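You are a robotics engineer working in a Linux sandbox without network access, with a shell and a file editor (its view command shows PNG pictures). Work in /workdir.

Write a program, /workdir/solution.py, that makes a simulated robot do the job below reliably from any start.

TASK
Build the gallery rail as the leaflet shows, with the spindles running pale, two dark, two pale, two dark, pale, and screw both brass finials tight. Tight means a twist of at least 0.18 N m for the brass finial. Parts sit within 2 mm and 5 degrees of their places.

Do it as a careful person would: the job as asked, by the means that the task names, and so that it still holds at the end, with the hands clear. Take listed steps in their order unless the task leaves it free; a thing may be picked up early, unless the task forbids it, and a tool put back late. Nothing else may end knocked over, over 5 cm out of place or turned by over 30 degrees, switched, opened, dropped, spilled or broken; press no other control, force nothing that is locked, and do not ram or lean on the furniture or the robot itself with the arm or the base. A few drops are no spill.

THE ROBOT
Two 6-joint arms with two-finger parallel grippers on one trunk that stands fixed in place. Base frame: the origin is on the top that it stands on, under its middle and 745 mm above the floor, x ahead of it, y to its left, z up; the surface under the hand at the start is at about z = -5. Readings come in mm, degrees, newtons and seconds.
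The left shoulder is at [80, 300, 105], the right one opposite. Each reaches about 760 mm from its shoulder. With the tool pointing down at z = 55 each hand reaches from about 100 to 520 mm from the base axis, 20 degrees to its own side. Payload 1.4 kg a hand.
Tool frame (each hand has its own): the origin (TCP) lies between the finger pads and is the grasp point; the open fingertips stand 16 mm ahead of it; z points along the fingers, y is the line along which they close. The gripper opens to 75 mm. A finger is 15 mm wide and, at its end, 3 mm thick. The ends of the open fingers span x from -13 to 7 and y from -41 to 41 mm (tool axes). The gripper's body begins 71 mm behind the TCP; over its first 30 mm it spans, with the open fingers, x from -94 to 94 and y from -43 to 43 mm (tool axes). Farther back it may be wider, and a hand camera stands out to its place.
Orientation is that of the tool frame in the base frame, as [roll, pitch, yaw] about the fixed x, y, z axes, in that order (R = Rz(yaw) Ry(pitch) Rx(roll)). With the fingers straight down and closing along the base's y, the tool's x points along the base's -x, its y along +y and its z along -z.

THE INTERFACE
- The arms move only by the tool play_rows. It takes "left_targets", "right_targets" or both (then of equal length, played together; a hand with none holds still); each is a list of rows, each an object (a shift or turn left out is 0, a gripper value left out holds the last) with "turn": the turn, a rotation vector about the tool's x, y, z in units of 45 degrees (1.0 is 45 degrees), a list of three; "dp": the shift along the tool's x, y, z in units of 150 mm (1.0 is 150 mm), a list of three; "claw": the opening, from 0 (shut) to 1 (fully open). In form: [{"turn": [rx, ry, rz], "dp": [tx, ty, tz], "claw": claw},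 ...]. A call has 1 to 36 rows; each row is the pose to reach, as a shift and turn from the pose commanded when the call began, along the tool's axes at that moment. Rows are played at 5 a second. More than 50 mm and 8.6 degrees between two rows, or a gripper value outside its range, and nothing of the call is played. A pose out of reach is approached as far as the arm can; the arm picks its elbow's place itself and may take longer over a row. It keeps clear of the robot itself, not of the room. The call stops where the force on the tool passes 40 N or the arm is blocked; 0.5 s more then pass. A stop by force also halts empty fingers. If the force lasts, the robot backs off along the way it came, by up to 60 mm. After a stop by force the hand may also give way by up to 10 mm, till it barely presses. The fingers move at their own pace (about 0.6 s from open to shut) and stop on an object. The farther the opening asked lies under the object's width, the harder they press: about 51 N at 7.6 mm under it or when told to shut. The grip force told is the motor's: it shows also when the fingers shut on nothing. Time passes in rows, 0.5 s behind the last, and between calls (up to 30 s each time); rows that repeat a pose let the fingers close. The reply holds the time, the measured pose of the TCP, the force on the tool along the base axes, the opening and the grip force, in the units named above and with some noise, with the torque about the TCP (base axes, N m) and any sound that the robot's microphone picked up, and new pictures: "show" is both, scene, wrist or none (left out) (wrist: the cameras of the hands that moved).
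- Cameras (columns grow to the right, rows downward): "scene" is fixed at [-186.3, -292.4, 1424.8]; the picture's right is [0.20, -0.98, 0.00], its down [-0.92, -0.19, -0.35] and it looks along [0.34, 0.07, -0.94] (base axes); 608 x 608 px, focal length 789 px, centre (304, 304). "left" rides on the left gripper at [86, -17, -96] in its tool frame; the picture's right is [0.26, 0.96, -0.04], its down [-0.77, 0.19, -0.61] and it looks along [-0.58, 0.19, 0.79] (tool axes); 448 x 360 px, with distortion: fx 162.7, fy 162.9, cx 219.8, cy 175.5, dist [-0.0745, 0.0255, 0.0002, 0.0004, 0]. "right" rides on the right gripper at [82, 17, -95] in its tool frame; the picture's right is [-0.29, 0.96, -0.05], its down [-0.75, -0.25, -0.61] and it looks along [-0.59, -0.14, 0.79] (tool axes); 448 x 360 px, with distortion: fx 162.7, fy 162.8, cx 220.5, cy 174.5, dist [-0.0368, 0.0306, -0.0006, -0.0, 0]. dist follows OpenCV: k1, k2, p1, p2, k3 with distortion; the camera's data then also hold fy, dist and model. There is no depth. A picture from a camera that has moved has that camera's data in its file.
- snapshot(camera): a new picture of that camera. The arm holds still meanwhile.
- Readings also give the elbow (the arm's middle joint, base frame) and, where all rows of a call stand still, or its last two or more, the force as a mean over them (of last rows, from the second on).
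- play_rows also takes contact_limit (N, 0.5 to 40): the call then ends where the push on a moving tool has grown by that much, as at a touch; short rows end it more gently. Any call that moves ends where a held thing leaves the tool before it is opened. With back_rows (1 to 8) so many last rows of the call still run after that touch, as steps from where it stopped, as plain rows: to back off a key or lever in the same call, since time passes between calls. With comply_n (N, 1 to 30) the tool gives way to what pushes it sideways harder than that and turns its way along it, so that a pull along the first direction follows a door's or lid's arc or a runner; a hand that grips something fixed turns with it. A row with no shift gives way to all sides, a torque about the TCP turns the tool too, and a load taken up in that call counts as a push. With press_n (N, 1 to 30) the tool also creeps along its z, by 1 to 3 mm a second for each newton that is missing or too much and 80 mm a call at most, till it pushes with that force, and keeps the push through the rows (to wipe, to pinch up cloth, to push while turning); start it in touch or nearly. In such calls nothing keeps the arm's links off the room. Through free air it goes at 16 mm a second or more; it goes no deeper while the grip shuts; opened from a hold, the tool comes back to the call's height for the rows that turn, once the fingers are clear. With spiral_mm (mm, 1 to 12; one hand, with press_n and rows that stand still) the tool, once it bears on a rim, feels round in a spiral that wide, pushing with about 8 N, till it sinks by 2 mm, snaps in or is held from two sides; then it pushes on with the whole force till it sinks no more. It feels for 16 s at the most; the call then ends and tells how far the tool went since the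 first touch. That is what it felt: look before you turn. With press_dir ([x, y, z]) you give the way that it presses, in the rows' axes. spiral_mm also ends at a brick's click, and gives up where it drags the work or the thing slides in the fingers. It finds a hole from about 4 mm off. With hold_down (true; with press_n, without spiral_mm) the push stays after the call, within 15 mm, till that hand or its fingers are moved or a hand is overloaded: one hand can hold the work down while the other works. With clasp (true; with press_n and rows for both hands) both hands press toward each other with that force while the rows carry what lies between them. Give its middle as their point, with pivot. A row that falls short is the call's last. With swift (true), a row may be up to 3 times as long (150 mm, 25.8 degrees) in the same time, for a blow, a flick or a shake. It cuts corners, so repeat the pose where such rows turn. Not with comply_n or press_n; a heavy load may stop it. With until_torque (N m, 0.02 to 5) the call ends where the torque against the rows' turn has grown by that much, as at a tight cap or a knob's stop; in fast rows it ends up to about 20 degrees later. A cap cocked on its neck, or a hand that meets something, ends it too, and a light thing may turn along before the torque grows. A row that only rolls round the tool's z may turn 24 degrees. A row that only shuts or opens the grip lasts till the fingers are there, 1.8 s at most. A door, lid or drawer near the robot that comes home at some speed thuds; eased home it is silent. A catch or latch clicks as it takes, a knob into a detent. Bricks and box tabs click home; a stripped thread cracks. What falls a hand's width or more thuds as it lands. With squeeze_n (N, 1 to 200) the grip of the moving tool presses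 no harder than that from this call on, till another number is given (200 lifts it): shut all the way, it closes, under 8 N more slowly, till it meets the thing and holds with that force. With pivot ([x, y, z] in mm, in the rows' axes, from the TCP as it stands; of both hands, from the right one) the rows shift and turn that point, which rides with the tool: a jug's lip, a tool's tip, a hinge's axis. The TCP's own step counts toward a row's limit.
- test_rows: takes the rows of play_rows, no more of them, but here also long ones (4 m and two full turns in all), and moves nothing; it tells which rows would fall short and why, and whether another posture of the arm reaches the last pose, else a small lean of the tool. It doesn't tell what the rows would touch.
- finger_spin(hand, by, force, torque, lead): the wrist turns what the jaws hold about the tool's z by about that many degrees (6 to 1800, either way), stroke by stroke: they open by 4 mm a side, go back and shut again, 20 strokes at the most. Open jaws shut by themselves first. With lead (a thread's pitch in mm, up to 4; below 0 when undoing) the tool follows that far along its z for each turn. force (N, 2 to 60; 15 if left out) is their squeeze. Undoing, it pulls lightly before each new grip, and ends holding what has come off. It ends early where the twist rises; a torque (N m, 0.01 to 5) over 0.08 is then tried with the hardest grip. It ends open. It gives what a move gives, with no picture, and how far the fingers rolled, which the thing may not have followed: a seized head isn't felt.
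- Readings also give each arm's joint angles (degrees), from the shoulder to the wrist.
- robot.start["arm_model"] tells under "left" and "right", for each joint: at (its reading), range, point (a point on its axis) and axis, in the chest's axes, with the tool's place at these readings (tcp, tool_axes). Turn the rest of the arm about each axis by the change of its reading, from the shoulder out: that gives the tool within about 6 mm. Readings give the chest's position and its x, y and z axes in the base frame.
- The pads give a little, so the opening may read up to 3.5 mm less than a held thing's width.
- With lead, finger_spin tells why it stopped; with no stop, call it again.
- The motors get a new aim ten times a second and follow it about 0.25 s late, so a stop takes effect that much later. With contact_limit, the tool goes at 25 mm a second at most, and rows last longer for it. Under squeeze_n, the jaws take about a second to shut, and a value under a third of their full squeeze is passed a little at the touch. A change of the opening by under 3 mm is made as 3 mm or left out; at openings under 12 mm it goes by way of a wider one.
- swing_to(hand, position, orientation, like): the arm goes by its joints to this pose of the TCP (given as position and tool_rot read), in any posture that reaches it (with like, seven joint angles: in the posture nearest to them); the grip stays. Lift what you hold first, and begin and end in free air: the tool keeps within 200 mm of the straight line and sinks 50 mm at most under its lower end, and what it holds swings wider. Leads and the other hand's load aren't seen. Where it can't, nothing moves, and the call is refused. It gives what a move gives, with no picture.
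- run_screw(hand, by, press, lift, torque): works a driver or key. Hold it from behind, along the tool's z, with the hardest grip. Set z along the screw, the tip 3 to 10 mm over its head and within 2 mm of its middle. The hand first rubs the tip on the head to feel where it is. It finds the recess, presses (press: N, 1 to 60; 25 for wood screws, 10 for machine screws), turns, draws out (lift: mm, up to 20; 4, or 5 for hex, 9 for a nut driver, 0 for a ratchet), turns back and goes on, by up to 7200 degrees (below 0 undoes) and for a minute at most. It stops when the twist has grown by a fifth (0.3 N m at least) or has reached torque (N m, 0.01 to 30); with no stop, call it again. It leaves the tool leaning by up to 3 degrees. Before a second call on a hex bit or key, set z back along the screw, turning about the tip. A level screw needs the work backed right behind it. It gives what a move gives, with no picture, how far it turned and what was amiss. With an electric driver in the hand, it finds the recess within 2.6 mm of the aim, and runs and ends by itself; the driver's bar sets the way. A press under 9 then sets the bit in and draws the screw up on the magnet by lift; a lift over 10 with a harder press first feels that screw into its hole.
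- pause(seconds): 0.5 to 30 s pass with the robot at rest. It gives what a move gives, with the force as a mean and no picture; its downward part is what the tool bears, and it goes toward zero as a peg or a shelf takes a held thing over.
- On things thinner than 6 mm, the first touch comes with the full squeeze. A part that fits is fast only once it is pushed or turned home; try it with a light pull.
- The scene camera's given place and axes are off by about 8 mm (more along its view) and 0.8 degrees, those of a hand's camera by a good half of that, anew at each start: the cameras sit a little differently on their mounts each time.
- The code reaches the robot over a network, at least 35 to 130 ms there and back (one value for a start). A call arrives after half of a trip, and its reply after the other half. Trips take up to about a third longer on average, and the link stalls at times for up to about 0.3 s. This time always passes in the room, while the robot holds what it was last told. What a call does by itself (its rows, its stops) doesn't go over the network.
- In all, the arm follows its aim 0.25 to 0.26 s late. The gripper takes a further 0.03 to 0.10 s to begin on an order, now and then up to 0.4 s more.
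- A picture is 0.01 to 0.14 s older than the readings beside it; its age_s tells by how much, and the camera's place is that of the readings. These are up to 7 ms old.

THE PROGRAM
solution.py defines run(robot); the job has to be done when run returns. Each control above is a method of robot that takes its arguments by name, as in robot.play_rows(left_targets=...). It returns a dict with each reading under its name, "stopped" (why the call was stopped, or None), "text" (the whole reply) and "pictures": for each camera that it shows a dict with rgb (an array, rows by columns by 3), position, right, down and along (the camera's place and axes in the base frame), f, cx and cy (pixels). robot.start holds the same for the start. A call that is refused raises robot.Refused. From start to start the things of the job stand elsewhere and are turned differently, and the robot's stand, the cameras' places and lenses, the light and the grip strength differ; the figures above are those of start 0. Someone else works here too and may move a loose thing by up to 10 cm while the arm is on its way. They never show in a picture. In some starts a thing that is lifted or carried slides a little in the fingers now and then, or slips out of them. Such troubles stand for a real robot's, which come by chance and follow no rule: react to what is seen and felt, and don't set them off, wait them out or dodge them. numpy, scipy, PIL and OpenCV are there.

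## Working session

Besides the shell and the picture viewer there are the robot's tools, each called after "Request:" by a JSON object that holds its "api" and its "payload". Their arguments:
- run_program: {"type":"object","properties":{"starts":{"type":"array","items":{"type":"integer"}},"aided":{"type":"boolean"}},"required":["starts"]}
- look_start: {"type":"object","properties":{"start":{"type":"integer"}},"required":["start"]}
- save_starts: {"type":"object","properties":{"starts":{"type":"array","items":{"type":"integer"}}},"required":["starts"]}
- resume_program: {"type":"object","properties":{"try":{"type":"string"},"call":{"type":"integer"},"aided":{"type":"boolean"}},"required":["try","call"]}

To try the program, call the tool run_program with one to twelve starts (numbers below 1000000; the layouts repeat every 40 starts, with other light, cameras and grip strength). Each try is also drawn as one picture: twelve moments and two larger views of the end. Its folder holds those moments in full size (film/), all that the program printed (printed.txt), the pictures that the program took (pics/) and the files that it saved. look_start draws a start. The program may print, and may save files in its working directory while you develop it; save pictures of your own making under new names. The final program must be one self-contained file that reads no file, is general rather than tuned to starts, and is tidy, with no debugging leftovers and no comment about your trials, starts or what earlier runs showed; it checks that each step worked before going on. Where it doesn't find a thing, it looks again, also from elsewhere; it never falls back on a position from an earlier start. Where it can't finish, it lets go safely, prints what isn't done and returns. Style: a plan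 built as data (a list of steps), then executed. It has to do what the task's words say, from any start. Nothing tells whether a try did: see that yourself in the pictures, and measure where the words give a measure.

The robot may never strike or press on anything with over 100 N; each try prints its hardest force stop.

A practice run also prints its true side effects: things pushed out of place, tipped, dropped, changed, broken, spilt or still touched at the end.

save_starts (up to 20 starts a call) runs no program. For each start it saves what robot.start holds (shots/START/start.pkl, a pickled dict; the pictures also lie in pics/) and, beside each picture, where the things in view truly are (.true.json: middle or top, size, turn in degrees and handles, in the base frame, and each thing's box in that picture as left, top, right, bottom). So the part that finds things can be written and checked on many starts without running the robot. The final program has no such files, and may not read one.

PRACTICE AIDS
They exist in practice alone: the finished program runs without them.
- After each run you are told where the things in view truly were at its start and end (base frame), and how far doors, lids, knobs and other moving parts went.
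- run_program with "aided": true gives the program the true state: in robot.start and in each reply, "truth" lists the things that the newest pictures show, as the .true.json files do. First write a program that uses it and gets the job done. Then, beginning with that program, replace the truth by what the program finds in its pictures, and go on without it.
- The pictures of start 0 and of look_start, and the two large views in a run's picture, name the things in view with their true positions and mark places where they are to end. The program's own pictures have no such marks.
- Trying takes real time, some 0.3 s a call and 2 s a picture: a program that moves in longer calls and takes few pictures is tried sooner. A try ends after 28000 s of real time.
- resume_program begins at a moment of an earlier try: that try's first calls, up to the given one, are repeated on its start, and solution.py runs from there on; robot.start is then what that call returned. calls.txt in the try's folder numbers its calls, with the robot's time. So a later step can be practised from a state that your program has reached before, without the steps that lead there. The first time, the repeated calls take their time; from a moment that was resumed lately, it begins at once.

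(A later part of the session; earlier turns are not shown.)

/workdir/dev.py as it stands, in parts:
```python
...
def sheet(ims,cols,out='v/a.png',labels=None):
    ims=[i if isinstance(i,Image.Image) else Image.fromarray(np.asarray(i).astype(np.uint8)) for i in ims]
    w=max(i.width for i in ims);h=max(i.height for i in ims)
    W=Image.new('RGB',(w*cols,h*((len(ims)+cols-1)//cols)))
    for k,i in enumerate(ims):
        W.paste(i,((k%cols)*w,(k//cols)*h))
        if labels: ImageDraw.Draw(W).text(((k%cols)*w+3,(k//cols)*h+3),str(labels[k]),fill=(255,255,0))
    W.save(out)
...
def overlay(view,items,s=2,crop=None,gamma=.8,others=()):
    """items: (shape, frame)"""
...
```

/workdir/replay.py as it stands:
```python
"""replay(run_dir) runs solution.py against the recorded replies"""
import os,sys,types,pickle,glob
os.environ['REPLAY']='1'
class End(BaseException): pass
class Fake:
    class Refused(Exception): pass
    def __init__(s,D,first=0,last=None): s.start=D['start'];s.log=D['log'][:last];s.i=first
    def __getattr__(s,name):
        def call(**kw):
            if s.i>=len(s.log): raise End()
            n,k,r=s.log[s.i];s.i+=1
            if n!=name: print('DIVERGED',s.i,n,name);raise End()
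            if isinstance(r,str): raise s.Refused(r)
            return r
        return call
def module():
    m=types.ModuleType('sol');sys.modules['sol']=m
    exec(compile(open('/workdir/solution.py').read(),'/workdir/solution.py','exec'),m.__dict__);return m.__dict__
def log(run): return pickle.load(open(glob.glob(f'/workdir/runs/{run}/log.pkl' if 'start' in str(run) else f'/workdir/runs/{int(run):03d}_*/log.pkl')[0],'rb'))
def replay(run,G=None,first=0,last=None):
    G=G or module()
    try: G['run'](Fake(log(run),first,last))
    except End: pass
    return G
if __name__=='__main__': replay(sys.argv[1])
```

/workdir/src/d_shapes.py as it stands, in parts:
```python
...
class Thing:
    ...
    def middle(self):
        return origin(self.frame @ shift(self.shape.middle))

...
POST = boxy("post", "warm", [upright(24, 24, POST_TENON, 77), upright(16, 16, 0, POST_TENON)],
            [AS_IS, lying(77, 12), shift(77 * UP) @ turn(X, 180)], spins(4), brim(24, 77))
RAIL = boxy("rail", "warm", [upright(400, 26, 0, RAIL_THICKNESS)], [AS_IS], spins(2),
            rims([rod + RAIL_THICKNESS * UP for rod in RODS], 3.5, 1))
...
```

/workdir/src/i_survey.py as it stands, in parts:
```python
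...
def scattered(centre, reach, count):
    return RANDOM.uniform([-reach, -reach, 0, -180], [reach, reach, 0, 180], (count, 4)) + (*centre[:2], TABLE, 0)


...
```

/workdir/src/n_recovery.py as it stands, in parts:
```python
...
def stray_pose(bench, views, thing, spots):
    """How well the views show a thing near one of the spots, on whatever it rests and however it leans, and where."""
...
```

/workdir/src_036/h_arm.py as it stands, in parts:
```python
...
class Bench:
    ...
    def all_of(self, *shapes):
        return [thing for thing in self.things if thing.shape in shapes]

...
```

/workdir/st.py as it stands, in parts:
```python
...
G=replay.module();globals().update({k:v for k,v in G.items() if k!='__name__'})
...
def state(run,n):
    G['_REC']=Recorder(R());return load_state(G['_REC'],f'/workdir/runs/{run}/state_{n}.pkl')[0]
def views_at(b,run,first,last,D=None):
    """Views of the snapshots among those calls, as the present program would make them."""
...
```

```bash
cd /workdir && cat src/j_routes.py src/l_skills.py
```

```text
# ----------------------------------------------------------------------------- choosing grips

STAND_OFF, FINGER_PLAY = 50.0, 11.0
REGRIP, AWKWARD = 8.0, 18.0                         # costs: of taking a thing anew, and of a hold that hardly works
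VARIATION = np.array([12, 12, 14, 2.5, 3, 1])       # how far a hold may be varied where nothing else will do


def hold(spot, lean, short=0.0, skew=(0, 0, 0)):
    """The tool's frame in a thing's; a negative lean brings the camera toward its foot, for a good view."""
    return shift(spot) @ pose(rotation(skew)) @ TOOL_DOWN @ turn(Y, lean) @ shift(-short * UP)


def leaning_cost(lean):
    return abs(lean + 15) / (10 if lean > 0 else 20)


class Handling:
    """The holds for a kind of thing, with their costs; rough ones only serve to fetch it nearer."""

    def __init__(self, width, exact, rough, tips=((0, 0, 0),)):
        self.width, self.tips = width, np.array(tips)
        self.holds, self.costs = map(np.array, zip(*exact, *rough))
        self.rough = np.arange(len(self.holds)) >= len(exact)


BARREL, MAKESHIFT = 22 * UP, 8
HANDLING = {
    SPINDLE: Handling(12.5, [(hold(66 * UP, lean), leaning_cost(lean)) for lean in (-45, -30, -15, 0, 12)]
                      + [(hold(66 * UP, lean, 11), 6) for lean in (-62, 48)],
                      [(hold(36 * UP, lean, 12), 2) for lean in (-130, -110, -90, 50, 70, 90)]),
    POST: Handling(23.5, [(hold(58 * UP, lean, 3), leaning_cost(lean)) for lean in (-60, -45, -30, -15, 0, 15, 30)]
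                   + [(hold(60 * UP, lean, 8), 5) for lean in (-62, 48)]
                   + [(hold(38 * UP, lean), MAKESHIFT) for lean in range(-32, 20, 8)]
                   + [(hold(64 * UP, lean, 11), MAKESHIFT) for lean in range(-64, -48, 2)],
                   [(hold(42 * UP, lean, 8), 2) for lean in (-130, -110, -90, 50, 70, 90)]
                   + [(hold(30 * UP, 118, 8), 4)]
                   + [(hold(55 * UP, lean, 0, skew * UP), MAKESHIFT) for lean in (-60, -40) for skew in (-20, 20)]),
    RAIL: Handling(25.4, [(hold((along, 0, 19), lean), abs(along) / 5 + abs(lean) / 10)
                          for along in (0, -25, 25) for lean in (-25, -12, 0, 12)],
                   [(hold((0, 0, 8), 0, 13, skew * X), MAKESHIFT + abs(skew) / 2) for skew in (-14, -7, 7, 14)]
                   + [(inverse(stance) @ hold((along, 0, 19), lean), 2 * AWKWARD) for stance in FALLEN[RAIL].stances
                      for along in (-20, 20) for lean in (-25, 0)], RODS),
    FINIAL: Handling(25.0, [(hold(BARREL, lean, 8), 1 if lean < -30 else 0) for lean in (-74, -62, -20, 0, 20, 47, 58)],
                     [(hold(BARREL, lean, 8), 0) for lean in (-133, -110, -90, 72, 90, 110)]
                     + [(hold(BARREL, lean + side, 12, skew * X), MAKESHIFT + abs(skew) / 5)
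                        for side in (-90, 90) for lean in range(-48, 49, 12) for skew in range(-90, 90, 15)]),
}


@dataclass
class Site:
    """Where a thing rests, and at which heights above that it has to find its way into or onto something."""
    frame: np.ndarray
    mouths: tuple = ()

    @property
    def rise(self):
        return max([SPINDLE_TENON, *self.mouths]) + 13


SEATS = {
    SPINDLE: [Site(shift(hole - SPINDLE_TENON * UP), (SPINDLE_TENON,)) for hole in HOLES],
    POST: [Site(shift(rod - POST_TENON * UP), (ROD_TOP + POST_TENON, POST_TENON)) for rod in RODS],
    RAIL: [Site(shift(POST_HEIGHT * UP), (ROD_TOP - POST_HEIGHT, TOP_TENON))],
    FINIAL: [Site(shift(rod + (ROD_TOP - LEAD_IN) * UP), (LEAD_IN,)) for rod in RODS],
}


def over(thing, seat):
    offset = origin(thing.frame) - origin(seat.frame)
    return norm(offset[:2]) < 6 and offset[2] > -10 and thing.frame[2, 2] > 0.95


def site_of(thing):
    """Where a thing is now; over one of its seats, it has to rise past that seat's mouths."""
    for seat in SEATS[thing.shape]:
        if over(thing, seat):
            return Site(thing.frame, (seat.mouths[0] + origin(seat.frame)[2] - origin(thing.frame)[2],))
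    return Site(thing.frame)


def occupant(bench, shape, seat):
    """The thing that is in a seat or stuck on its way into it."""
    return next((thing for thing in bench.all_of(shape) if over(thing, seat)), None)


def span(shape, holds):
    """How wide the thing is between the fingers in each of these holds."""
    return np.where(np.abs(holds[..., 2, 1]) > 0.6, shape.size[2], HANDLING[shape].width)


def squared(shape, grip):
    """A hold as it is once the pads lie flat on the faces of a square part."""
    closing = grip[:3, 1]
    face = np.sign(closing) * (np.abs(closing) == np.abs(closing).max()) if shape in (POST, RAIL) else closing
    return pose(rotation(np.degrees(np.cross(closing, face))) @ grip[:3, :3], origin(grip))


def strain(postures):
    """A cost for postures with joints near their ends."""
    room = np.minimum(postures - JOINT_LOW - JOINT_RESERVE, JOINT_HIGH - postures)
    return (np.maximum(1 - room / (15, 15, 25, 12, 25, 25), 0) ** 2).sum(-1) * 3


def approach(arm, tools, rise):
    """The postures at these tool poses, on the way to them, and after lifting."""
    return arm.posture(np.array([tools, tools @ shift(-STAND_OFF / 2 * UP), tools @ shift(-STAND_OFF * UP), shift(rise * UP) @ tools]))


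def access(arm, thing, site, holds, leeway=0):
    """What it costs the arm to take or put the thing there, for each of its twins and each hold."""
    tools = site.frame @ thing.shape.twins[:, None] @ holds
    postures = approach(arm, tools, site.rise)
    reached = in_range(postures[0], 1 - leeway) & in_range(postures, -1.5 - leeway / 2).all(0) & (tools[..., 2, 2] < -0.25)
    costs, widths = np.full(reached.shape, np.inf), span(thing.shape, holds)
    for width in set(widths):
        room, good = arm.room(width + FINGER_PLAY, without=[thing]), reached & (widths == width)
        hands = move_balls(tools[good], room.carried)
        good[good] = (hands[..., 2] - hands[..., 3]).min(-1) > TABLE - leeway
        if good.any():
            gaps = room.clearance(arm.true(postures[:, good].reshape(-1, 6))).reshape(len(postures), -1)
            tightness = 4 / np.maximum(gaps, 1).min(0) + 10 / np.maximum(gaps[2:], 1).min(0)
            costs[good] = np.where(gaps.min(0) > -leeway, tightness + strain(postures[:, good]).max(0), np.inf)
    return costs + np.abs(postures[0, ..., 5]) / 200


def options(bench, thing, site, chosen=True, leeway=0):
    """The least cost of each of the chosen holds for each arm."""
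    handling = HANDLING[thing.shape]
    costs = np.full((len(bench.arms), len(handling.holds)), np.inf)
    chosen = chosen & ~(handling.rough & bool(site.mouths))
    costs[:, chosen] = [access(arm, thing, site, handling.holds[chosen], leeway).min(0) for arm in bench.arms]
    return costs + handling.costs / 2


def improvise(arm, thing):
    """How much room there is at best for a variation of one of the holds, and that hold."""
    holds = (thing.shape.twins[:, None] @ HANDLING[thing.shape].holds).reshape(-1, 4, 4)
    holds = holds[(thing.frame @ holds)[:, 2, 2] < -0.25]
    widths, rise = span(thing.shape, holds), max([0, *site_of(thing).mouths]) + 10
    rooms = {width: arm.room(width + FINGER_PLAY, without=[thing]) for width in set(widths)}

    def varied(samples):
        return nudged(holds[samples[..., 0].astype(int)], np.clip(samples[..., 1:], -1, 1) * VARIATION)

    def score(samples):
        tools = thing.frame @ varied(samples)
        postures = approach(arm, tools, rise)
        steepness = np.minimum(-0.3 - tools[:, 2, 2], 0.55 - np.abs(tools[:, 2, 1]))
        spare = np.minimum(2 * joint_room(postures).min(0) + 3, 30 * steepness)
        for width, room in rooms.items():
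            if (chosen := (spare > -25) & (widths[samples[:, 0].astype(int)] == width)).any():
                gaps = room.clearance(arm.true(postures[:, chosen].reshape(-1, 6))).reshape(len(postures), -1)
                spare[chosen] = np.maximum(np.minimum(spare[chosen], gaps.min(0)), -25)
        return np.minimum(spare, 6 + spare / 10) - norm(samples[:, 1:]) ** 2 / 2

    starts = RANDOM.permutation(max(len(holds), 1000))[:2500] % len(holds)
    spread = np.append(0, np.full(6, 0.5))
    sample, spare = climb(score, RANDOM.normal(size=(len(starts), 7)) * spread + np.outer(starts, spread == 0), spread)
    return spare, varied(sample)


def table_sites(bench, thing, stances, count):
    """Free places on the table, within easy reach, where the thing can be put down."""
    spots = on_table(bench, strewn(bench, 150 * count))
    base = place(bench.calibration.board(), spots[:, :3])
    reach = np.minimum(*(norm((base - shoulder(side))[:, :2]) for side in SIDES.values()))
    spots = spots[(reach > 130) & (reach < 430) & (base[:, 0] > 140) & (np.abs(base[:, 1]) < 520)]
    frames = flat(spots) @ np.array([stances[number % len(stances)] for number in range(len(spots))])
    points = place(frames, thing.shape.balls[:, :3])
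    boxes = [part for each in bench.but(thing) for part in each.boxes()] + [part.moved(bench.base()) for part in FOOT_PLATES]
    gaps = np.min([part.distance(points).min(-1) for part in boxes], 0)
    inside = place(bench.calibration.board(), points)[..., 0].min(-1) > 110
    return [Site(frame) for frame in frames[inside & (gaps > (35 if thing.shape is RAIL else 60))][:count]]


def detours(bench, thing, here, there):
    """First legs to places from which another grip takes the thing on, with the cost of the whole way."""
    sites = table_sites(bench, thing, thing.shape.stances[:2 if thing.shape is POST else 1], 90)
    if thing.shape is SPINDLE:
        sites += [seat for seat in SEATS[SPINDLE] if not occupant(bench, SPINDLE, seat)]
    chosen = HANDLING[thing.shape].costs < MAKESHIFT
    for costs in (here.min(0), there.min(0)):
        chosen |= costs < np.sort(costs)[4]
    middles = [options(bench, thing, site, chosen) for site in sites]
    onward = [(middle + there).min() for middle in middles]
    for site, middle, rest in zip(sites, middles, onward):
        longer = [(middle + other).min() + further + REGRIP for other, further in zip(middles, onward)]
        yield (here + middle).min() + REGRIP + min(rest, *longer), here + middle, site


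def route(bench, thing, here, goal, direct=True):
    """The first leg of the cheapest way to bring a thing to a site: arm, hold and where that leg ends."""
    here, there = here + thing.wear, options(bench, thing, goal)
    if not np.isfinite(there).any():
        there = options(bench, thing, goal, leeway=3)
    legs = [((here + there).min() if direct else np.inf, here + there, goal)]
    if legs[0][0] > REGRIP + 6:
        legs += detours(bench, thing, here, there)
    total, choices, site = min(legs, key=lambda leg: leg[0])
    if not np.isfinite(total):
        raise Trouble(f"no arm can bring the {thing.shape.name} to its place")
    arm, index = np.unravel_index(choices.argmin(), choices.shape)
    thing.wear = thing.wear + (2 * thing.wear + 3) * (choices == choices.min())
    trace("route", thing.shape.name, total, bench.arms[arm].name, index, "direct" if site is goal else origin(site.frame))  # dev
    return bench.arms[arm], HANDLING[thing.shape].holds[index], site

# ----------------------------------------------------------------------------- taking and putting

PECKS = np.vstack([np.zeros((4, 3)), 1.4 * circle(4), 2.4 * circle(8)[1::2]])
SWIVELS = np.diff(np.vstack([np.zeros((2, 3)), 7 * circle(4), 13 * circle(4), 20 * circle(2), 0 * X]), axis=0)


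def best_tool(arm, thing, site, grip):
    """The tool pose that suits the arm best among those for this hold."""
    costs = access(arm, thing, site, grip[None], leeway=4)[:, 0]
    if not np.isfinite(costs.min()):
        raise Trouble(f"the {arm.name} hand cannot get there with the {thing.shape.name}")
    tools = site.frame @ thing.shape.twins @ grip
    return tools[(costs + effort(arm.joints, arm.posture(tools)) / 600).argmin()]


def widest_opening(arm, thing, tool):
    """How far the fingers may open around the thing without touching its neighbours."""
    postures = arm.true(arm.posture(tool @ shift(np.linspace(0, -STAND_OFF, 5)[:, None] * UP)))
    openings = span(thing.shape, inverse(thing.frame) @ tool) + np.array([24, 19, 15, FINGER_PLAY])
    gaps = [min(arm.room(opening, without=[thing]).clearance(postures).min(), 6) for opening in openings]
    return openings[np.argmax(gaps + openings / 5)]


def back_off(arm, opening, distance=STAND_OFF):
    arm.relax()
    arm.held = None
    arm.fingers(opening)
    arm.line(arm.tool() @ shift(-distance * UP), 0.3, partly=True)


def take(arm, thing, grip, exact):
    """Grips a thing with this hold and lifts it clear."""
    bench, site, name = arm.bench, site_of(thing), thing.shape.name
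    tool = best_tool(arm, thing, site, grip)
    opening, grip, views = widest_opening(arm, thing, tool), inverse(thing.frame) @ tool, []
    arm.travel(arm.posture(tool @ shift(-STAND_OFF * UP)), opening)
    thing.doubtful = True
    for distance in (22, 0):
        views.append(arm.look())
        if not (thing.stray or sight_resting(bench, views, thing)):
            arm.line(tool @ shift(-STAND_OFF * UP), partly=True)
            raise Trouble(f"the {name} does not show where it was")
        tool, views[-1].slack = thing.frame @ grip, 2.0
        if arm.line(tool @ shift(-distance * UP), 0.25, contact_limit=10):
            break
    else:
        arm.settle(tool, 1.0, 2)
    if norm(origin(arm.tool()) - origin(tool)) > 6:
        back_off(arm, opening)
        raise Trouble(f"the hand met something on its way to the {name}")
    arm.fingers(0)
    trace("gripped", arm.opening, difference(tool, arm.tool()), true_place(bench, thing.shape, thing.frame))  # dev
    excess = arm.opening - span(thing.shape, grip)
    if arm.opening < thing.shape.size.min() / 2 or excess > 10 or exact and not -4 < excess < 3:
        back_off(arm, opening)
        raise Trouble(f"the fingers did not close squarely on the {name}")
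    arm.grip = arm.first_grip = slid(arm.tool(), tool) @ inverse(squared(thing.shape, grip))
    arm.held = thing
    bench.things.remove(thing)
    arm.line(shift(site.rise * UP) @ arm.tool(), 0.25, partly=True)


def above(arm, seat):
    return height(arm.held.shape, arm.load_frame(), seat)


def beside(arm, seat):
    """How far the worse end of the held thing is to the side of its place in a seat."""
    tips = HANDLING[arm.held.shape].tips
    return norm((place(arm.load_frame(), tips) - place(seat, tips))[:, :2]).max()


def aim(arm, frame, tries=4):
    """Brings the held thing to a pose, by eye."""
    for _ in range(tries):
        arm.line(frame @ inverse(arm.grip), 0.25)
        sight_held(arm)
        trace("aim", beside(arm, frame), rotation_vector(arm.load_frame() @ inverse(frame)))  # dev
        if beside(arm, frame) < (0.9 if arm.held.shape is RAIL else 0.7):
            return


def size_up(arm, seat, site, watched):
    """Holds the thing over its seat and sees how it sits in the fingers, if need be with the other hand's help."""
    arm.line(shift(site.rise * UP) @ seat @ inverse(arm.grip), 0.25)
    if watched or not sight_held(arm, afresh=True):
        watch(arm, seat, site.mouths[0])
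        if not sight_held(arm, afresh=True):
            raise Trouble(f"the {arm.held.shape.name} does not show in the fingers as it should")
    posture = arm.posture(seat @ inverse(arm.grip))
    if not in_range(posture, -6) or arm.room().clearance(arm.true(posture[None])) < -6:
        raise Trouble(f"the {arm.held.shape.name} has slid too far in the fingers")


def swivel(arm, angles):
    """Takes the held finial to be turned along and across the pads; pictures do not show that well."""
    pivot = shift(place(arm.first_grip, [BARREL])[0])
    tilt = pose(rotation(angles[0] * Y + angles[1] * np.cross(Y, arm.first_grip[:3, 2])))
    arm.grip = arm.first_grip = pivot @ tilt @ inverse(pivot) @ arm.first_grip


def start_thread(arm, seat):
    """Turns a finial a little on its rod and pulls at it lightly, so that it only stays down if the thread has caught."""
    arm.line(shift(-5 * UP) @ seat @ turn(UP, -18) @ inverse(seat) @ arm.tool(), 0.3, partly=True)
    arm.relax()
    arm.line(shift(28 * UP) @ arm.tool(), 0.15, partly=True, contact_limit=20)


def enter(arm, seat, site):
    """Gets the held thing started in its hole or on its rod, by pecking at the spot."""
    shape, mouth = arm.held.shape, site.mouths[0]
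    for number, offset in enumerate(PECKS * (0.3 if shape is FINIAL else 1)):
        if shape is FINIAL:
            swivel(arm, SWIVELS[number])
        size_up(arm, seat, site, number in {SPINDLE: (2, 5, 9), FINIAL: (0, 5)}.get(shape, (0, 2, 5, 9)))
        aim(arm, shift(offset + (mouth + HOVER) * UP) @ seat, 6 if shape is RAIL else 4)
        arm.sink(above(arm, seat) - mouth + min(16, 2.2 * mouth), 9)
        if shape is FINIAL:
            start_thread(arm, seat)
        shows = sight_held(arm)
        trace("PECK", number, above(arm, seat) - mouth, arm.reading("contact_force"))  # dev
        depth = -2 if shape is FINIAL else min(8, mouth / 2)
        if shows and beside(arm, seat) < 5 and above(arm, seat) < mouth - depth:
            return
        arm.relax()
    raise Trouble(f"the {shape.name} does not find its way in")


def press_home(arm, seat):
    """Takes a thing that has entered down to its seat, stirring it if it catches, and harder if it has stuck before."""
    if above(arm, seat) > 40:
        arm.line(shift(24 * UP) @ seat @ inverse(arm.grip), 0.1, contact_limit=12)
        aim(arm, shift(22 * UP) @ seat, 3)
    for force, stir in ((12, 0), (12, 3), (26, 4))[:2 + arm.held.misfits]:
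        arm.sink(above(arm, seat) + 1.3 * force - 4, force, stir)
        shows = sight_held(arm)
        trace("PRESS", force, above(arm, seat), arm.reading("contact_force"))  # dev
        if above(arm, seat) < HOME or not shows:
            return
        arm.relax()


def put(arm, site):
    """Carries the held thing to a site, lets go of it there, and looks whether it stays."""
    bench, thing = arm.bench, arm.held
    seat = best_tool(arm, thing, site, inverse(arm.grip)) @ arm.grip
    arm.travel(arm.posture(shift(site.rise * UP) @ seat @ inverse(arm.grip)))
    if site.mouths:
        enter(arm, seat, site)
        if thing.shape is not FINIAL:
            press_home(arm, seat)
    else:
        arm.line(shift(8 * UP) @ seat @ inverse(arm.grip), 0.25)
        arm.sink(above(arm, seat) + 6, 9)
    thing.frame = arm.load_frame()
    bench.things.append(thing)
    back_off(arm, arm.opening + FINGER_PLAY + 2)
    if site.mouths:
        stays = sight_seated(bench, pictures_of_work(arm), thing, seat) and thing.frame is seat
    else:
        stays = sight_resting(bench, [arm.look()], thing)
    if not stays:
        thing.misfits += 1
        raise Trouble(f"the {thing.shape.name} does not show where it was put")
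    thing.doubtful = False


def carry(arm, thing, grip, site):
    take(arm, thing, grip, exact=bool(site.mouths))
    put(arm, site)


def free_up(bench, thing):
    """Moves a thing that lies too awkwardly for the usual holds to a free place, with an improvised one."""
    if thing.stray or (options(bench, thing, site_of(thing)) + thing.wear).min() > AWKWARD:
        spare, grip, arm = max((improvise(arm, thing) + (arm,) for arm in bench.arms), key=lambda each: each[0])
        trace("improvised", thing.shape.name, arm.name, spare)  # dev
        if spare > -3:
            take(arm, thing, grip, exact=False)
            set_down(hand_over(arm) if thing.shape is RAIL and grip[2, 2] > -0.5 else arm)


def bring(bench, thing, goal):
    """Takes a thing to a site, by way of other places where one grip does not do."""
    free_up(bench, thing)
    for _ in range(4):
        arm, grip, site = route(bench, thing, options(bench, thing, site_of(thing)), goal)
        carry(arm, thing, grip, site)
        if site is goal:
            return
    raise Trouble(f"the {thing.shape.name} gets no nearer to its place")
```

```bash
cd /workdir && sed -n '1,200p' runs/037_start31/trace.txt | grep -vE "   \?|board|REPLY" | cut -c1-200 | head -50; sed -n '170,191p' runs/037_start31/trace.txt | cut -c1-200
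```

```text
[83 200s] candidate post 0.87 [ 457.06 -139.61   -6.03]
[89 212s] candidate post 0.07 [ 410.95 -138.27   -6.1 ]
[105 237s] candidate post 1.47 [ 466.35 -109.08   -6.05]
[111 248s] candidate post 1.44 [142.2  591.15  -5.87]
[116 258s] candidate post 1.75 [192.83 638.09  -5.87]
[120 269s] candidate post 2.57 [284.21 642.15  -5.87]
[126 295s] stray 0.26 [-75.25 210.26  -0.24] -0.31 T[ 121.3 -110.8    7.8]101
[128 306s] stray 0.28 [-91.26 217.78   0.47] -0.33 T[ 137.3 -118.3    7. ]101
[130 320s] stray 0.18 [ 32.36 233.14  10.5 ] 1.0 T[  13.7 -133.7   -2.8]101
[132 333s] stray 0.2 [  3.75 255.25  10.5 ] 1.0 T[  42.3 -155.8   -2.8]101
[134 344s] stray 0.25 [-113.73  218.15   -0.21] -0.39 T[ 159.9 -118.7    7.9]101
[142 370s] stray 0.34 [ 37.88 106.07  12.  ] 0.0 T[ 8.2 -6.7 -4.4]101
[144 385s] stray 0.3 [ 38.36 105.94  12.  ] 0.0 T[ 7.7 -6.5 -4.1]101
[146 398s] stray 0.29 [ 37.77 105.41  12.  ] 0.0 T[ 8.4 -6.  -4.1]101
[148 412s] stray 0.27 [ 38.98 106.66  12.  ] 0.0 T[ 7.2 -7.3 -4. ]101
[150 423s] stray 0.28 [ 39.93 106.86  12.  ] 0.0 T[ 6.3 -7.5 -4.1]101
[150 423s] STATE TROUBLE the post is nowhere to be seen 279
[154 440s] candidate post 1.0 [ 476.59 -123.93   -5.84]
[162 454s] candidate post 1.0 [ 426.67 -129.61   -5.85]
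[170 469s] candidate post 0.35 [308.33  19.    -5.97]
[185 491s] candidate post 1.56 [ 476.16 -134.38   -5.85]
[193 506s] found post [ 462.06 -134.89   32.61] -1.0 T[ 2.3 -2.1 -2.6]101
[193 506s] hunted post [177.24  83.09  -1.5 ] T[ 2.3 -2.1 -2.6]101
[193 506s] route post 1.82 right 3 direct
[195 509s] sight post 58 0.87 [ 0.13  0.44  4.35 -2.37 -0.78 -0.78]
[197 511s] sight post 119 0.86 [-0.54  0.14 -0.12  0.19 -0.57 -0.42]
[199 515s] gripped 23.2 [-0.17 -0.11 -0.08 -0.13 -0.21 -1.38] T[ 1.9 -8.9  0.6]0
[203 526s] watch 170 [-148.12   90.61   68.79] [ -18.2  -103.08  131.54]
[204 526s] steadied right 0.97 rod 28 0.85 [-0.    0.04  0.03]
[189 499s]    ? post -1 30 1.39 [[25, 0.64], [16, 0.29]] 14.14 0.67
[189 499s]    ? post -1 60 1.39 [[22, 0.61], [15, 0.28]] 18.53 0.61
[191 502s] right board 134 0.97 [-0.07  0.03 -0.01 -0.28  0.02 -0.09] 0.76
[191 502s]    ? post 0 0 2.55 [[19, 0.32], [11, 0.18]] 4.81 0.62
[191 502s]    ? post 0 180 2.55 [[19, 0.33], [15, 0.27]] 5.01 0.68
[191 502s]    ? post 1 0 2.3 [[30, 0.54], [21, 0.46]] 5.31 0.83
[191 502s]    ? post 1 30 2.3 [[39, 0.71], [24, 0.52]] 5.01 0.95
[191 502s]    ? post 1 60 2.3 [[30, 0.65], [32, 0.54]] 10.19 0.88
[191 502s]    ? post -1 0 1.94 [[29, 0.67], [25, 0.62]] 2.7 0.95
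[191 502s]    ? post -1 30 1.94 [[36, 0.72], [29, 0.67]] 11.87 0.9
[191 502s]    ? post -1 60 1.94 [[38, 0.76], [31, 0.72]] 11.71 0.95
[193 506s] right board 144 0.97 [ 0.02  0.01  0.2  -1.37  0.4   0.53] 4.62
[193 506s]    ? post 0 0 2.57 [[16, 0.25], [13, 0.22]] 5.98 0.5
[193 506s]    ? post 0 180 2.57 [[19, 0.29], [11, 0.3]] 11.96 0.48
[193 506s]    ? post 1 0 2.34 [[31, 0.54], [21, 0.46]] 5.29 0.74
[193 506s]    ? post 1 30 2.34 [[40, 0.73], [25, 0.52]] 3.91 0.88
[193 506s]    ? post 1 60 2.34 [[27, 0.46], [23, 0.5]] 11.88 0.65
[193 506s]    ? post -1 0 1.93 [[29, 0.67], [25, 0.69]] 2.87 0.9
[193 506s]    ? post -1 30 1.93 [[37, 0.73], [29, 0.67]] 11.9 0.82
[193 506s]    ? post -1 60 1.93 [[37, 0.74], [30, 0.7]] 11.81 0.84
[193 506s] found post [ 462.06 -134.89   32.61] -1.0 T[ 2.3 -2.1 -2.6]101
[193 506s] hunted post [177.24  83.09  -1.5 ] T[ 2.3 -2.1 -2.6]101
```

```bash
cd /workdir && cat rv2.py st.py && cat t19.py && cat drops.py | head -60
```

```text
"""rv2.py run shape scale half calls...: all views of the last fit of that shape at each call"""
from rv import *
A=sys.argv;F=replay.log(A[1])['fits'];ims=[];lab=[]
for c in map(int,A[5:]):
    f=[f for f in F if f['call']<=c and f['shape']==A[2]][-1];sh=globals()[f['shape']];P=f['frame']@f['stance']
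    for v in views_of(f):
        ims.append(overlay(v,[(sh,P),(BOARD_TOP,AS_IS)],float(A[3]),(place(P,[sh.middle])[0],int(A[4])) if int(A[4]) else None,others=others_of(f)));lab.append(f"{c} {f['matched']} {f['share']:.2f}")
sheet(ims,min(int(1500//ims[0].width),len(ims)),labels=lab)
"""from st import *; b=state('028_start3',78)"""
from dev import *
import replay,types,sys,time
G=replay.module();globals().update({k:v for k,v in G.items() if k!='__name__'})
class Stop(Exception): pass
class R:
    start=None
    class Refused(Exception): pass
    def __getattr__(s,n):
        def f(**k): raise Stop(n)
        return f
def state(run,n):
    G['_REC']=Recorder(R());return load_state(G['_REC'],f'/workdir/runs/{run}/state_{n}.pkl')[0]
def views_at(b,run,first,last,D=None):
    """Views of the snapshots among those calls, as the present program would make them."""
    D=D or replay.log(run);out=[];n=0;keep=b.robot
    for name,k,r in D['log']:
        if isinstance(r,str): continue
        n+=1
        if name=='snapshot' and first<=n<=last:
            b.robot=types.SimpleNamespace(snapshot=lambda **k:r);G['_REC'].count=n;G['_REC'].truth=r.get('truth') or G['_REC'].truth
            if k['camera']=='scene': out.append(overview(b))
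            else:
                a=b.arms[k['camera']=='right'];a.trim=np.zeros(6);out.append(a.look())
        elif name!='snapshot': b.reply=r
        if n>=last: break
    b.robot=keep
    return out
from drops import *
for k,name,b,t,V,c in cases(list(map(int,sys.argv[1:]))):
    if not c: continue
    t0=time.time();m=t.middle();out=[]
    for n in range(2,len(V)+1):
        s,F=stray_pose(b,V[:n][-4:],t.shape,np.vstack([scattered(t.middle(),180,9000),scattered(m,30,2000)]));m0=m;m=place(F,[t.shape.middle])[0]
        out.append(f'{s:.2f} {norm(m-c[0]):3.0f}'+('*' if norm(m-m0)<6 else ' '))
    print(k,t.shape.name[:4],' | '.join(out),round(angle_between(F[:3,2],UP)),c[1],'z',round(c[0][2]-TABLE),'d',round(norm((c[0]-t.middle())[:2])),f'{time.time()-t0:.0f}s',flush=True)
"""cases(): (name, bench without the thing, thing, views, truth)"""
from st import *
import glob,re,os
def make():
    out=[]
    for d in sorted(glob.glob('runs/035_*'))+['runs/033_start31','runs/034_start37']:
        run=d[5:];D=replay.log(run);T=open(d+'/trace.txt').read();L=[x for x in D['log'] if not isinstance(x[2],str)]
        for n,name in re.findall(r'\[(\d+) \d+s\] STATE (?:DROP|TROUBLE the) (\w+) (?:\d|slipped)',T):
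            n=int(n);snaps=[i+1 for i in range(n,len(L)) if L[i][0]=='snapshot'][:5 if '035' in run else 4 if '034' in run else 2]
            out.append((run,n,L[n:snaps[-1]]))
    pickle.dump(out,open('drops.pkl','wb'))
def cases(which=None):
    G['trace']=lambda *a:0
    for k,(run,n,L) in enumerate(pickle.load(open('drops.pkl','rb'))):
        if which and k not in which: continue
        b=state(run,n);t=[t for t in b.things if t.doubtful][-1];b.things.remove(t)
        V=views_at(b,run,1,len(L),dict(log=L));name={'rail':'top rail'}.get(t.shape.name,t.shape.name)
        off=None;c=None
        for nm,kw,r in L:
            for e in (r.get('truth') or []) if nm=='snapshot' else []:
                p=place(b.base(),[e['centre']])[0]
                if e['name']=='spindle block': off=p-b.all_of(SPINDLE_BLOCK)[0].middle()
                if name in e['name'] and 'block' not in e['name'] and all(norm(p-o.middle())>22 for o in b.all_of(t.shape)): c=(p,e['tilt'],e['yaw']-b.calibration.values[3])
        if off is None: off=OFF.get(run,np.zeros(3))
        OFF[run]=off
        yield k,f'{run[9:]}:{n}',b,t,V,c and (c[0]-off,)+c[1:]
OFF={}
if __name__=='__main__':
    make();ims=[];lab=[]
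    for k,name,b,t,V,c in cases():
        print(k,name,t.shape.name,c and (c[0].round(),c[1],round(c[2])))
        if c and c[0][2]>TABLE+17: ims.append(overlay(V[-1],[],1.7,(c[0],62)));lab.append(k)
    sheet(ims,7,labels=lab)
```

```bash
cd /workdir && cat src/e_views.py
```

```text
# ----------------------------------------------------------------------------- pictures

TINTS = np.array([[1, 0, 0.06], [-1, 0.3, 0.06], [0, -0.3, 0.06]], np.float32)
SHADES = np.array([[0.33, 1.5, 0], [0.33, -1.5, 1], [0.33, 0, -1]], np.float32)
GAMMA, EDGE_NOISE, EDGE_BIAS, FAINT_EDGE = 2.2, 0.45, 0.25, 0.02
NEAREST = 12.0


def ramp(image, low, high):
    """From -1 at the low value to 1 at the high one."""
    return np.clip(2 * (image - low) / (high - low) - 1, -1, 1)


def excess(one, other):
    """By what share one colour channel outweighs another."""
    return (one - other) / (np.abs(one + other) + 20)


def camera_pose(picture):
    left, _, right = np.linalg.svd(np.column_stack([picture[axis] for axis in ("right", "down", "along")]))
    return pose(left @ right, picture["position"])


class View:
    """A picture without lens distortion, its camera's pose, and where the robot fills it."""

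    def __init__(self, picture, frame, arm=None, joints=None):
        self.frame, self.arm, self.joints = frame, arm, joints
        self.anchored = 0.0         # how much of the board's outline fits, if its pose was set by the board
        self.slack = 0.01           # by how many pixels it may disagree with other views
        self.focal = picture["f"]
        self.centre = np.array([picture["cx"], picture["cy"]])
        height, width = picture["rgb"].shape[:2]
        self.size = np.array([width, height])
        lens, plain = (np.array([[self.focal, 0, self.centre[0]], [0, fy, self.centre[1]], [0, 0, 1]])
                       for fy in (picture.get("fy", self.focal), self.focal))
        columns, rows = cv2.initUndistortRectifyMap(lens, np.array(picture.get("dist", np.zeros(5)), float), None,
                                                    plain, (width, height), cv2.CV_32FC1)
        self.image = cv2.remap(np.ascontiguousarray(picture["rgb"], np.uint8), columns, rows, cv2.INTER_CUBIC)
        self.blind = ((columns < 2) | (rows < 2) | (columns > width - 3) | (rows > height - 3)).astype(np.uint8)
        self.blind[[0, 1, -2, -1]] = self.blind[:, [0, 1, -2, -1]] = 1

    @property
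    def eye(self):
        return origin(self.frame)

    @property
    def rgb(self):
        return self.image.astype(np.float32)

    @lru_cache(maxsize=6)
    def tints(self, brass):
        """The picture in the colours that bring out the edges of wood, or those of brass."""
        if brass:
            return excess(self.rgb[..., 1:2], self.rgb[..., 2:]) * np.float32([9, 0, 0])
        return 55 * (self.rgb / 120) ** GAMMA @ TINTS

    def local(self, points):
        return (points - self.eye) @ self.frame[:3, :3]

    def flatten(self, local):
        """Pixels of points in the camera's frame; far outside the picture for those behind it."""
        depth = local[..., 2:]
        return np.where(depth > 1, local[..., :2] / np.maximum(depth, 1) * self.focal + self.centre, -1e4)

    def project(self, points):
        return self.flatten(self.local(points))

    def look_up(self, image, pixels):
        cells = np.clip(pixels + 0.5, 0, self.size - 1).astype(int)
        return image[cells[..., 1], cells[..., 0]]

    def hull(self, corners):
        """The corners of a convex piece that outline it, in order and in the camera's frame."""
        local = self.local(corners)
        ahead, behind = local[local[:, 2] >= NEAREST], local[local[:, 2] < NEAREST]
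        if len(ahead) and len(behind):
            share = (ahead[:, None, 2:] - NEAREST) / (ahead[:, None, 2:] - behind[:, 2:])
            ahead = np.vstack([ahead, *(ahead[:, None] + share * (behind - ahead[:, None]))])
        if len(ahead) < 3:
            return None
        return ahead[cv2.convexHull(self.flatten(ahead).astype(np.float32), returnPoints=False)[:, 0]]

    def mask(self, pieces, balls=(), margin=2):
        """The pixels that convex pieces and balls fill."""
        image = np.zeros(self.blind.shape, np.uint8)
        for hull in map(self.hull, pieces):
            if hull is not None:
                cv2.fillConvexPoly(image, np.round(self.flatten(hull)).astype(np.int32), 1)
        for ball in balls:
            way = unit(ball[:3] - self.eye)
            side = unit(np.cross(way, (0.6, 0.1, 0.8)))
            hull = self.hull(ball[:3] + ball[3] * 1.05 * circle(12)[:, :2] @ (side, np.cross(way, side)))
            if hull is not None:
                cv2.fillConvexPoly(image, np.round(self.flatten(hull)).astype(np.int32), 1)
        return cv2.dilate(image, np.ones((2 * margin + 1,) * 2, np.uint8))

    def colour_map(self, colour, known=()):
        """1 where the picture has that colour, -1 where it has not, 0 on the robot and on known things."""
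        red, green, blue = np.moveaxis(cv2.GaussianBlur(self.rgb, (0, 0), 0.7), -1, 0)
        redness, yellowness = excess(red, green), excess(green, blue)
        table = (self.blind == 0) & (redness <= np.percentile(redness[self.blind == 0], 25))
        redness, yellowness = redness - np.median(redness[table]), yellowness - np.median(yellowness[table])
        brightness = green / np.median(green[table])
        image = ramp(redness, 0.03, 0.07)
        if colour == "warm":
            image = np.minimum(image, ramp(redness + yellowness / 2, 0.08, 0.16))
        elif colour == "dark":
            image = np.minimum(image, ramp(brightness, 1.0, 0.8))
        elif colour == "bright":
            image = np.minimum(image, ramp(brightness, 0.7, 1.0))
        pieces = [place(thing.frame, piece) for thing in known for piece in thing.shape.pieces]
        return image * (1 - (self.blind | self.mask(pieces, margin=3)))

    def edge_map(self, known):
        """For each pixel, the doubled direction across an edge that no known thing explains; up to 1 long."""
        down, right = np.gradient(np.log(cv2.GaussianBlur(self.rgb, (0, 0), 0.8) + 10) @ SHADES, axis=(0, 1))
        ways = np.stack([(right ** 2 - down ** 2).sum(-1), (2 * right * down).sum(-1)], -1)
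        levels = norm(ways) + ndimage.maximum_filter(norm(ways), 5) / 2 + FAINT_EDGE ** 2
        explained = self.mask([place(thing.frame, piece) for thing in known for piece in thing.shape.busy_parts()])
        return np.float32(1.5 * ways * ((1 - (self.blind | explained)) / levels)[..., None])

    def hole_map(self):
        """1 on small dark spots within brighter wood, fading over a few pixels around them."""
        red = cv2.GaussianBlur(self.rgb[..., 0], (0, 0), 0.7)
        around = cv2.morphologyEx(red, cv2.MORPH_CLOSE, np.ones((11, 11)))
        wood = cv2.blur(self.colour_map("warm"), (13, 13)) > 0.5
        spots = wood & (red < 0.8 * around) & (red == ndimage.minimum_filter(red, 7))
        return 1 / (1 + (ndimage.distance_transform_edt(~spots) / 4) ** 2) * (1 - self.blind)

    def hidden(self, points, things):
        """Which points lie outside the picture, on the robot, or behind one of the things."""
        hidden = self.look_up(self.blind, self.project(points)) > 0
        for thing in things:
            for part in thing.boxes():
                hidden |= part.entry(self.eye, points - self.eye, margin=2.0) < 0.98
        return hidden

    def presence(self, image, shape, frames):
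        """1 where the colour map shows the shape at a pose and stops at its outline, -1 where not; less from afar."""
        between = inverse(self.frame) @ frames
        probes = self.look_up(image, self.flatten(place(between, shape.inside)))
        inside = probes.sum(-1) / np.maximum(np.abs(probes).sum(-1), 0.4 * len(shape.inside))
        likely = inside > 0
        eyes = origin(inverse(between[likely]))[:, None]
        clear = np.isinf(shape.bounds.entry(eyes, shape.around - eyes, margin=1.0))
        probes = self.look_up(image, self.flatten(place(between[likely], shape.around))) * clear
        inside[likely] *= np.maximum(-probes, 0).sum(-1) / np.maximum(np.abs(probes).sum(-1), 0.15 * len(shape.around))
        return inside * np.minimum(np.median(shape.size) * self.focal / norm(origin(between)) / 12, 1) ** 2

    def likeness(self, image, shape, frames):
        """What share of the shape's edges the edge map shows at each pose."""
        points, ways, *faces = shape.creases
        between = inverse(self.frame) @ frames
        one, other = (origin(inverse(between)) @ face.T > (points * face).sum(-1) for face in faces)
        shown = (one != other) | one & (angle_between(*faces) > 80)
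        pixels, ahead = (self.flatten(place(between, each)[shown]) for each in (points, points + ways))
        (right, down), (plus, cross) = unit(ahead - pixels).T, self.look_up(image, pixels).T
        agreement = np.minimum(plus * (down ** 2 - right ** 2) - 2 * cross * right * down, 1)
        totals, counts = (np.bincount(np.nonzero(shown)[0], each, len(frames))
                          for each in (agreement, 1 - self.look_up(self.blind, pixels) / 2))
        return totals / np.maximum(counts, 1)

    def coverage(self, image, shape, expected):
        """A score for poses near the expected one: how much of the colour the shape's box covers there."""
        core = self.mask([place(expected, shape.bounds.corners())]) * (1 - self.blind)
        pixels = np.argwhere(ndimage.maximum_filter(core, 71) * (image != 0))[:, ::-1]
        sample = pixels[RANDOM.permutation(len(pixels))[:2000]]
        rays = np.column_stack([sample - self.centre, np.full(len(sample), self.focal)])
        values = self.look_up(image, sample) * len(pixels) / max(len(sample), 1) / max(core.sum(), 500)

        def score(frames):
            cameras = inverse(frames) @ self.frame
            ways = rays @ np.swapaxes(cameras[:, :3, :3], 1, 2)
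            return np.isfinite(shape.bounds.entry(origin(cameras)[:, None], ways)) @ values

        return score

    def outline(self, shape, frame):
        """Points of the shape, in its own frame, where the picture should show an edge, and the ways out."""
        hulls = [hull for hull in (self.hull(place(frame, piece)) for piece in shape.pieces) if hull is not None]
        points, normals, borders = [np.zeros((0, 3))], [np.zeros((0, 2))], []
        for hull in hulls:
            pixels = self.flatten(hull)
            outward = unit((np.roll(pixels, -1, 0) - pixels)[:, ::-1] * (1, -1))
            borders.append((outward, (outward * pixels).sum(-1)))
            lengths = np.append(0, np.cumsum(norm(np.roll(hull, -1, 0) - hull)))
            stations = np.linspace(0, lengths[-1], 200 + int(lengths[-1]), endpoint=False)
            rim = np.column_stack([np.interp(stations, lengths[:-1], column, period=lengths[-1]) for column in hull.T])
            walked = np.cumsum(norm(np.diff(np.clip(self.flatten(rim), 0, self.size), axis=0)))
            chosen = np.flatnonzero(np.diff(walked // (2 + walked[-1] / 300), prepend=0))
            points.append(rim[chosen])
            normals.append(outward[np.searchsorted(lengths, stations[chosen], "right") - 1])
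        points, normals = np.vstack(points), np.vstack(normals)
        beside = self.flatten(points) + 1.5 * normals
        for outward, reach in borders:
            free = (beside @ outward.T - reach).max(-1) > 0.7
            points, normals, beside = points[free], normals[free], beside[free]
        return place(inverse(frame) @ self.frame, points), normals

    def rims(self, shape, frame):
        """The shape's marks that face the camera, as points in its own frame and ways out in the picture."""
        points, ways, faces = shape.marks
        facing = (unit(origin(inverse(frame) @ self.frame) - points) * faces).sum(-1) > 0.25
        points, ways, faces = points[facing], ways[facing], faces[facing]
        here, along, out = (self.project(place(frame, points + step)) for step in (0, np.cross(ways, faces), ways))
        normals = unit((along - here)[:, ::-1] * (1, -1))
        return points, normals * np.sign((normals * (out - here)).sum(-1))[:, None]

    def edges(self, shape, pixels, normals, reach):
        """How far along each normal the colour leaves that of the inside, and whether it clearly does."""
        offsets = np.arange(-reach - 2, reach + 2.1, 0.5)
        spots = (pixels[:, None] + offsets[:, None] * normals[:, None]).astype(np.float32)
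        tints = self.tints(shape is FINIAL)
        profile = cv2.remap(tints, spots[..., 0], spots[..., 1], cv2.INTER_LINEAR)
        own = 9 * X if shape is FINIAL else np.median(self.look_up(tints, pixels - min(reach, 3) * normals), 0)
        slope = ndimage.gaussian_filter1d(profile, 1.4, axis=1, order=1)
        strength = norm(slope)
        peak = (strength >= np.roll(strength, 1, 1)) & (strength > np.roll(strength, -1, 1))
        merit = strength * peak * (((profile - own) * slope).sum(-1) > 0) * np.exp(-(offsets / reach) ** 2)
        merit[:, np.abs(offsets) > reach] = 0
        rows, best = np.arange(len(pixels)), np.clip(merit.argmax(1), 1, len(offsets) - 2)
        before, at, after = (strength[rows, best + step] for step in (-1, 0, 1))
        between = np.clip((before - after) / np.minimum(before - 2 * at + after, -1e-6) / 2, -1, 1)
        return offsets[best] + between / 2, (merit[rows, best] > 0) & (at > 0.15 + 0.05 * profile[..., 2].max(1))


@dataclass
class Fit:
    frame: np.ndarray
    information: np.ndarray     # what the pictures alone tell about a step of the frame
    in_sight: float             # how many points of the outline should show
    matched: int                # how many of them lie on an edge

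    @property
    def share(self):
        return self.matched / max(self.in_sight, 1)


def looseness(turns, shifts):
    """The information of a guess that may be off by these angles and lengths along its own axes."""
    return np.diag(np.concatenate([np.broadcast_to(turns, 3), np.broadcast_to(shifts, 3)]) ** -2.0)


def steadfast(way):
    """The information that a guess is right along this direction."""
    step = np.append(np.zeros(3), unit(way))
    return 10 * np.outer(step, step)


def compare(view, shape, frame, stance, others, reach, skew):
    """How far the clear edges are off the outline, how steps and the view's skew move it, and its points in sight.

    The rail may hardly stand out against the board, so an edge that is missing there counts for less.
    """
    points, normals = view.outline(shape, frame @ stance)
    if shape.marks and reach <= 3:
        points, normals = map(np.vstack, zip((points, normals), view.rims(shape, frame @ stance)))
    visible = ~view.hidden(place(frame @ stance, points), others)
    if not visible.any():
        return np.zeros(0), np.zeros((0, 6)), np.zeros((0, 3)), 0
    points, normals = place(stance, points[visible]), normals[visible]
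    moved = view.project(place(nudged(frame, np.vstack([np.zeros(6), np.eye(6) * 0.01])), points))
    offsets, clear = view.edges(shape, moved[0] + skew[:2] + skew[2] * normals, normals, reach)
    slopes = ((moved[1:] - moved[0]) * normals).sum(-1).T / 0.01
    faint = ~clear & np.isfinite(BOARD.bounds.entry(view.eye, place(frame, points) - view.eye)) & (shape is RAIL)
    return offsets[clear], slopes[clear], np.column_stack([normals, np.ones(len(points))])[clear], len(points) - 0.6 * faint.sum()


def fit(views, shape, guess, prior, others, reaches=(4, 3, 2, 2), stance=AS_IS, start=np.zeros(6)):
    """The frame near the guess in which the shape, standing in that stance, lies on the views' edges.

    Each view has a skew of its own: a shift within its slack, and a widening of all outlines.
    """
    frame, skews = nudged(guess, start), np.zeros((len(views), 3))
    prior = block_diag(prior, *(np.diag(np.array([view.slack, view.slack, EDGE_BIAS]) ** -2) for view in views))
    for reach in reaches:
        misses, slopes, skewing, counts = zip(*(compare(view, shape, frame, stance, others, reach, skew)
                                                for view, skew in zip(views, skews)))
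        rows, misses = np.hstack([np.vstack(slopes), block_diag(*skewing)]), np.concatenate(misses)
        step, pull = np.zeros(len(prior)), prior @ np.append(difference(frame, guess), -skews)
        for scale in (reach, reach / 2, reach / 4, reach / 4):
            weights = 1 / (1 + ((misses - rows @ step) / scale) ** 2) / (EDGE_NOISE * reach / 2) ** 2
            covariance = np.linalg.inv(rows.T * weights @ rows + prior)
            step = covariance @ (rows.T * weights @ misses + pull)
        frame, skews = nudged(frame, step[:6]), skews + step[6:].reshape(-1, 3)
        skews[:, 2] = np.clip(skews[:, 2], -2 * EDGE_BIAS, 2 * EDGE_BIAS)
    matched = int((np.abs(misses - rows @ step) < 1).sum())
    return Fit(frame, np.linalg.inv(covariance[:6, :6]) - prior[:6, :6], sum(counts), matched)


def best_fit(views, shape, guess, prior, others, stance=AS_IS, starts=20):
    """The best of several fits that start all over the guess's leeway, and then all along its widest axis."""
    def merit(result):
        step = difference(guess, result.frame)
        return result.matched * (3 - 1 / max(result.share, 0.1)) - step @ prior @ step

    def best_step(steps):
        fits = (fit(views, shape, guess, prior, others, (4, 3, 3, 2), stance, step) for step in steps)
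        return difference(guess, max(fits, key=merit).frame)

    spread = np.linalg.inv(prior)
    step = best_step(RANDOM.multivariate_normal(np.zeros(6), spread, starts) * np.linspace(0, 1.4, starts)[:, None])
    widest = 3 + np.diag(spread)[3:].argmax()
    count = int(0.7 * np.sqrt(spread[widest, widest]))
    step = best_step(step + 4 * np.arange(-count, count + 1)[:, None] * np.eye(6)[widest])
    return fit(views, shape, guess, prior, others, (3, 2, 2), stance, step)
```

```bash
cd /workdir && cat > t27.py <<'E'
from st import *
b=state('037_start31',150)
G['trace']=lambda *a:0
D=replay.log('037_start31')
t=[t for t in b.things if t.doubtful][-1];b.things.remove(t)
V=views_at(b,'037_start31',140-79,150-79,D)
print(len(V))
m,g=stray_pose(b,V[-4:],t,scattered(np.array([40,100,0.]),40,3000));print(m,g.middle(),g.frame[:3,2])
ims=[overlay(v,[(POST,g.frame)]+[(x.shape,x.frame) for x in b.all_of(RAIL)],3,(g.middle(),60)) for v in V]
sheet(ims,4)
E
python t27.py
```

```text
6
0.280445929733312 [ 40.02 106.86  12.  ] [-0.39  0.92  0.  ]
```

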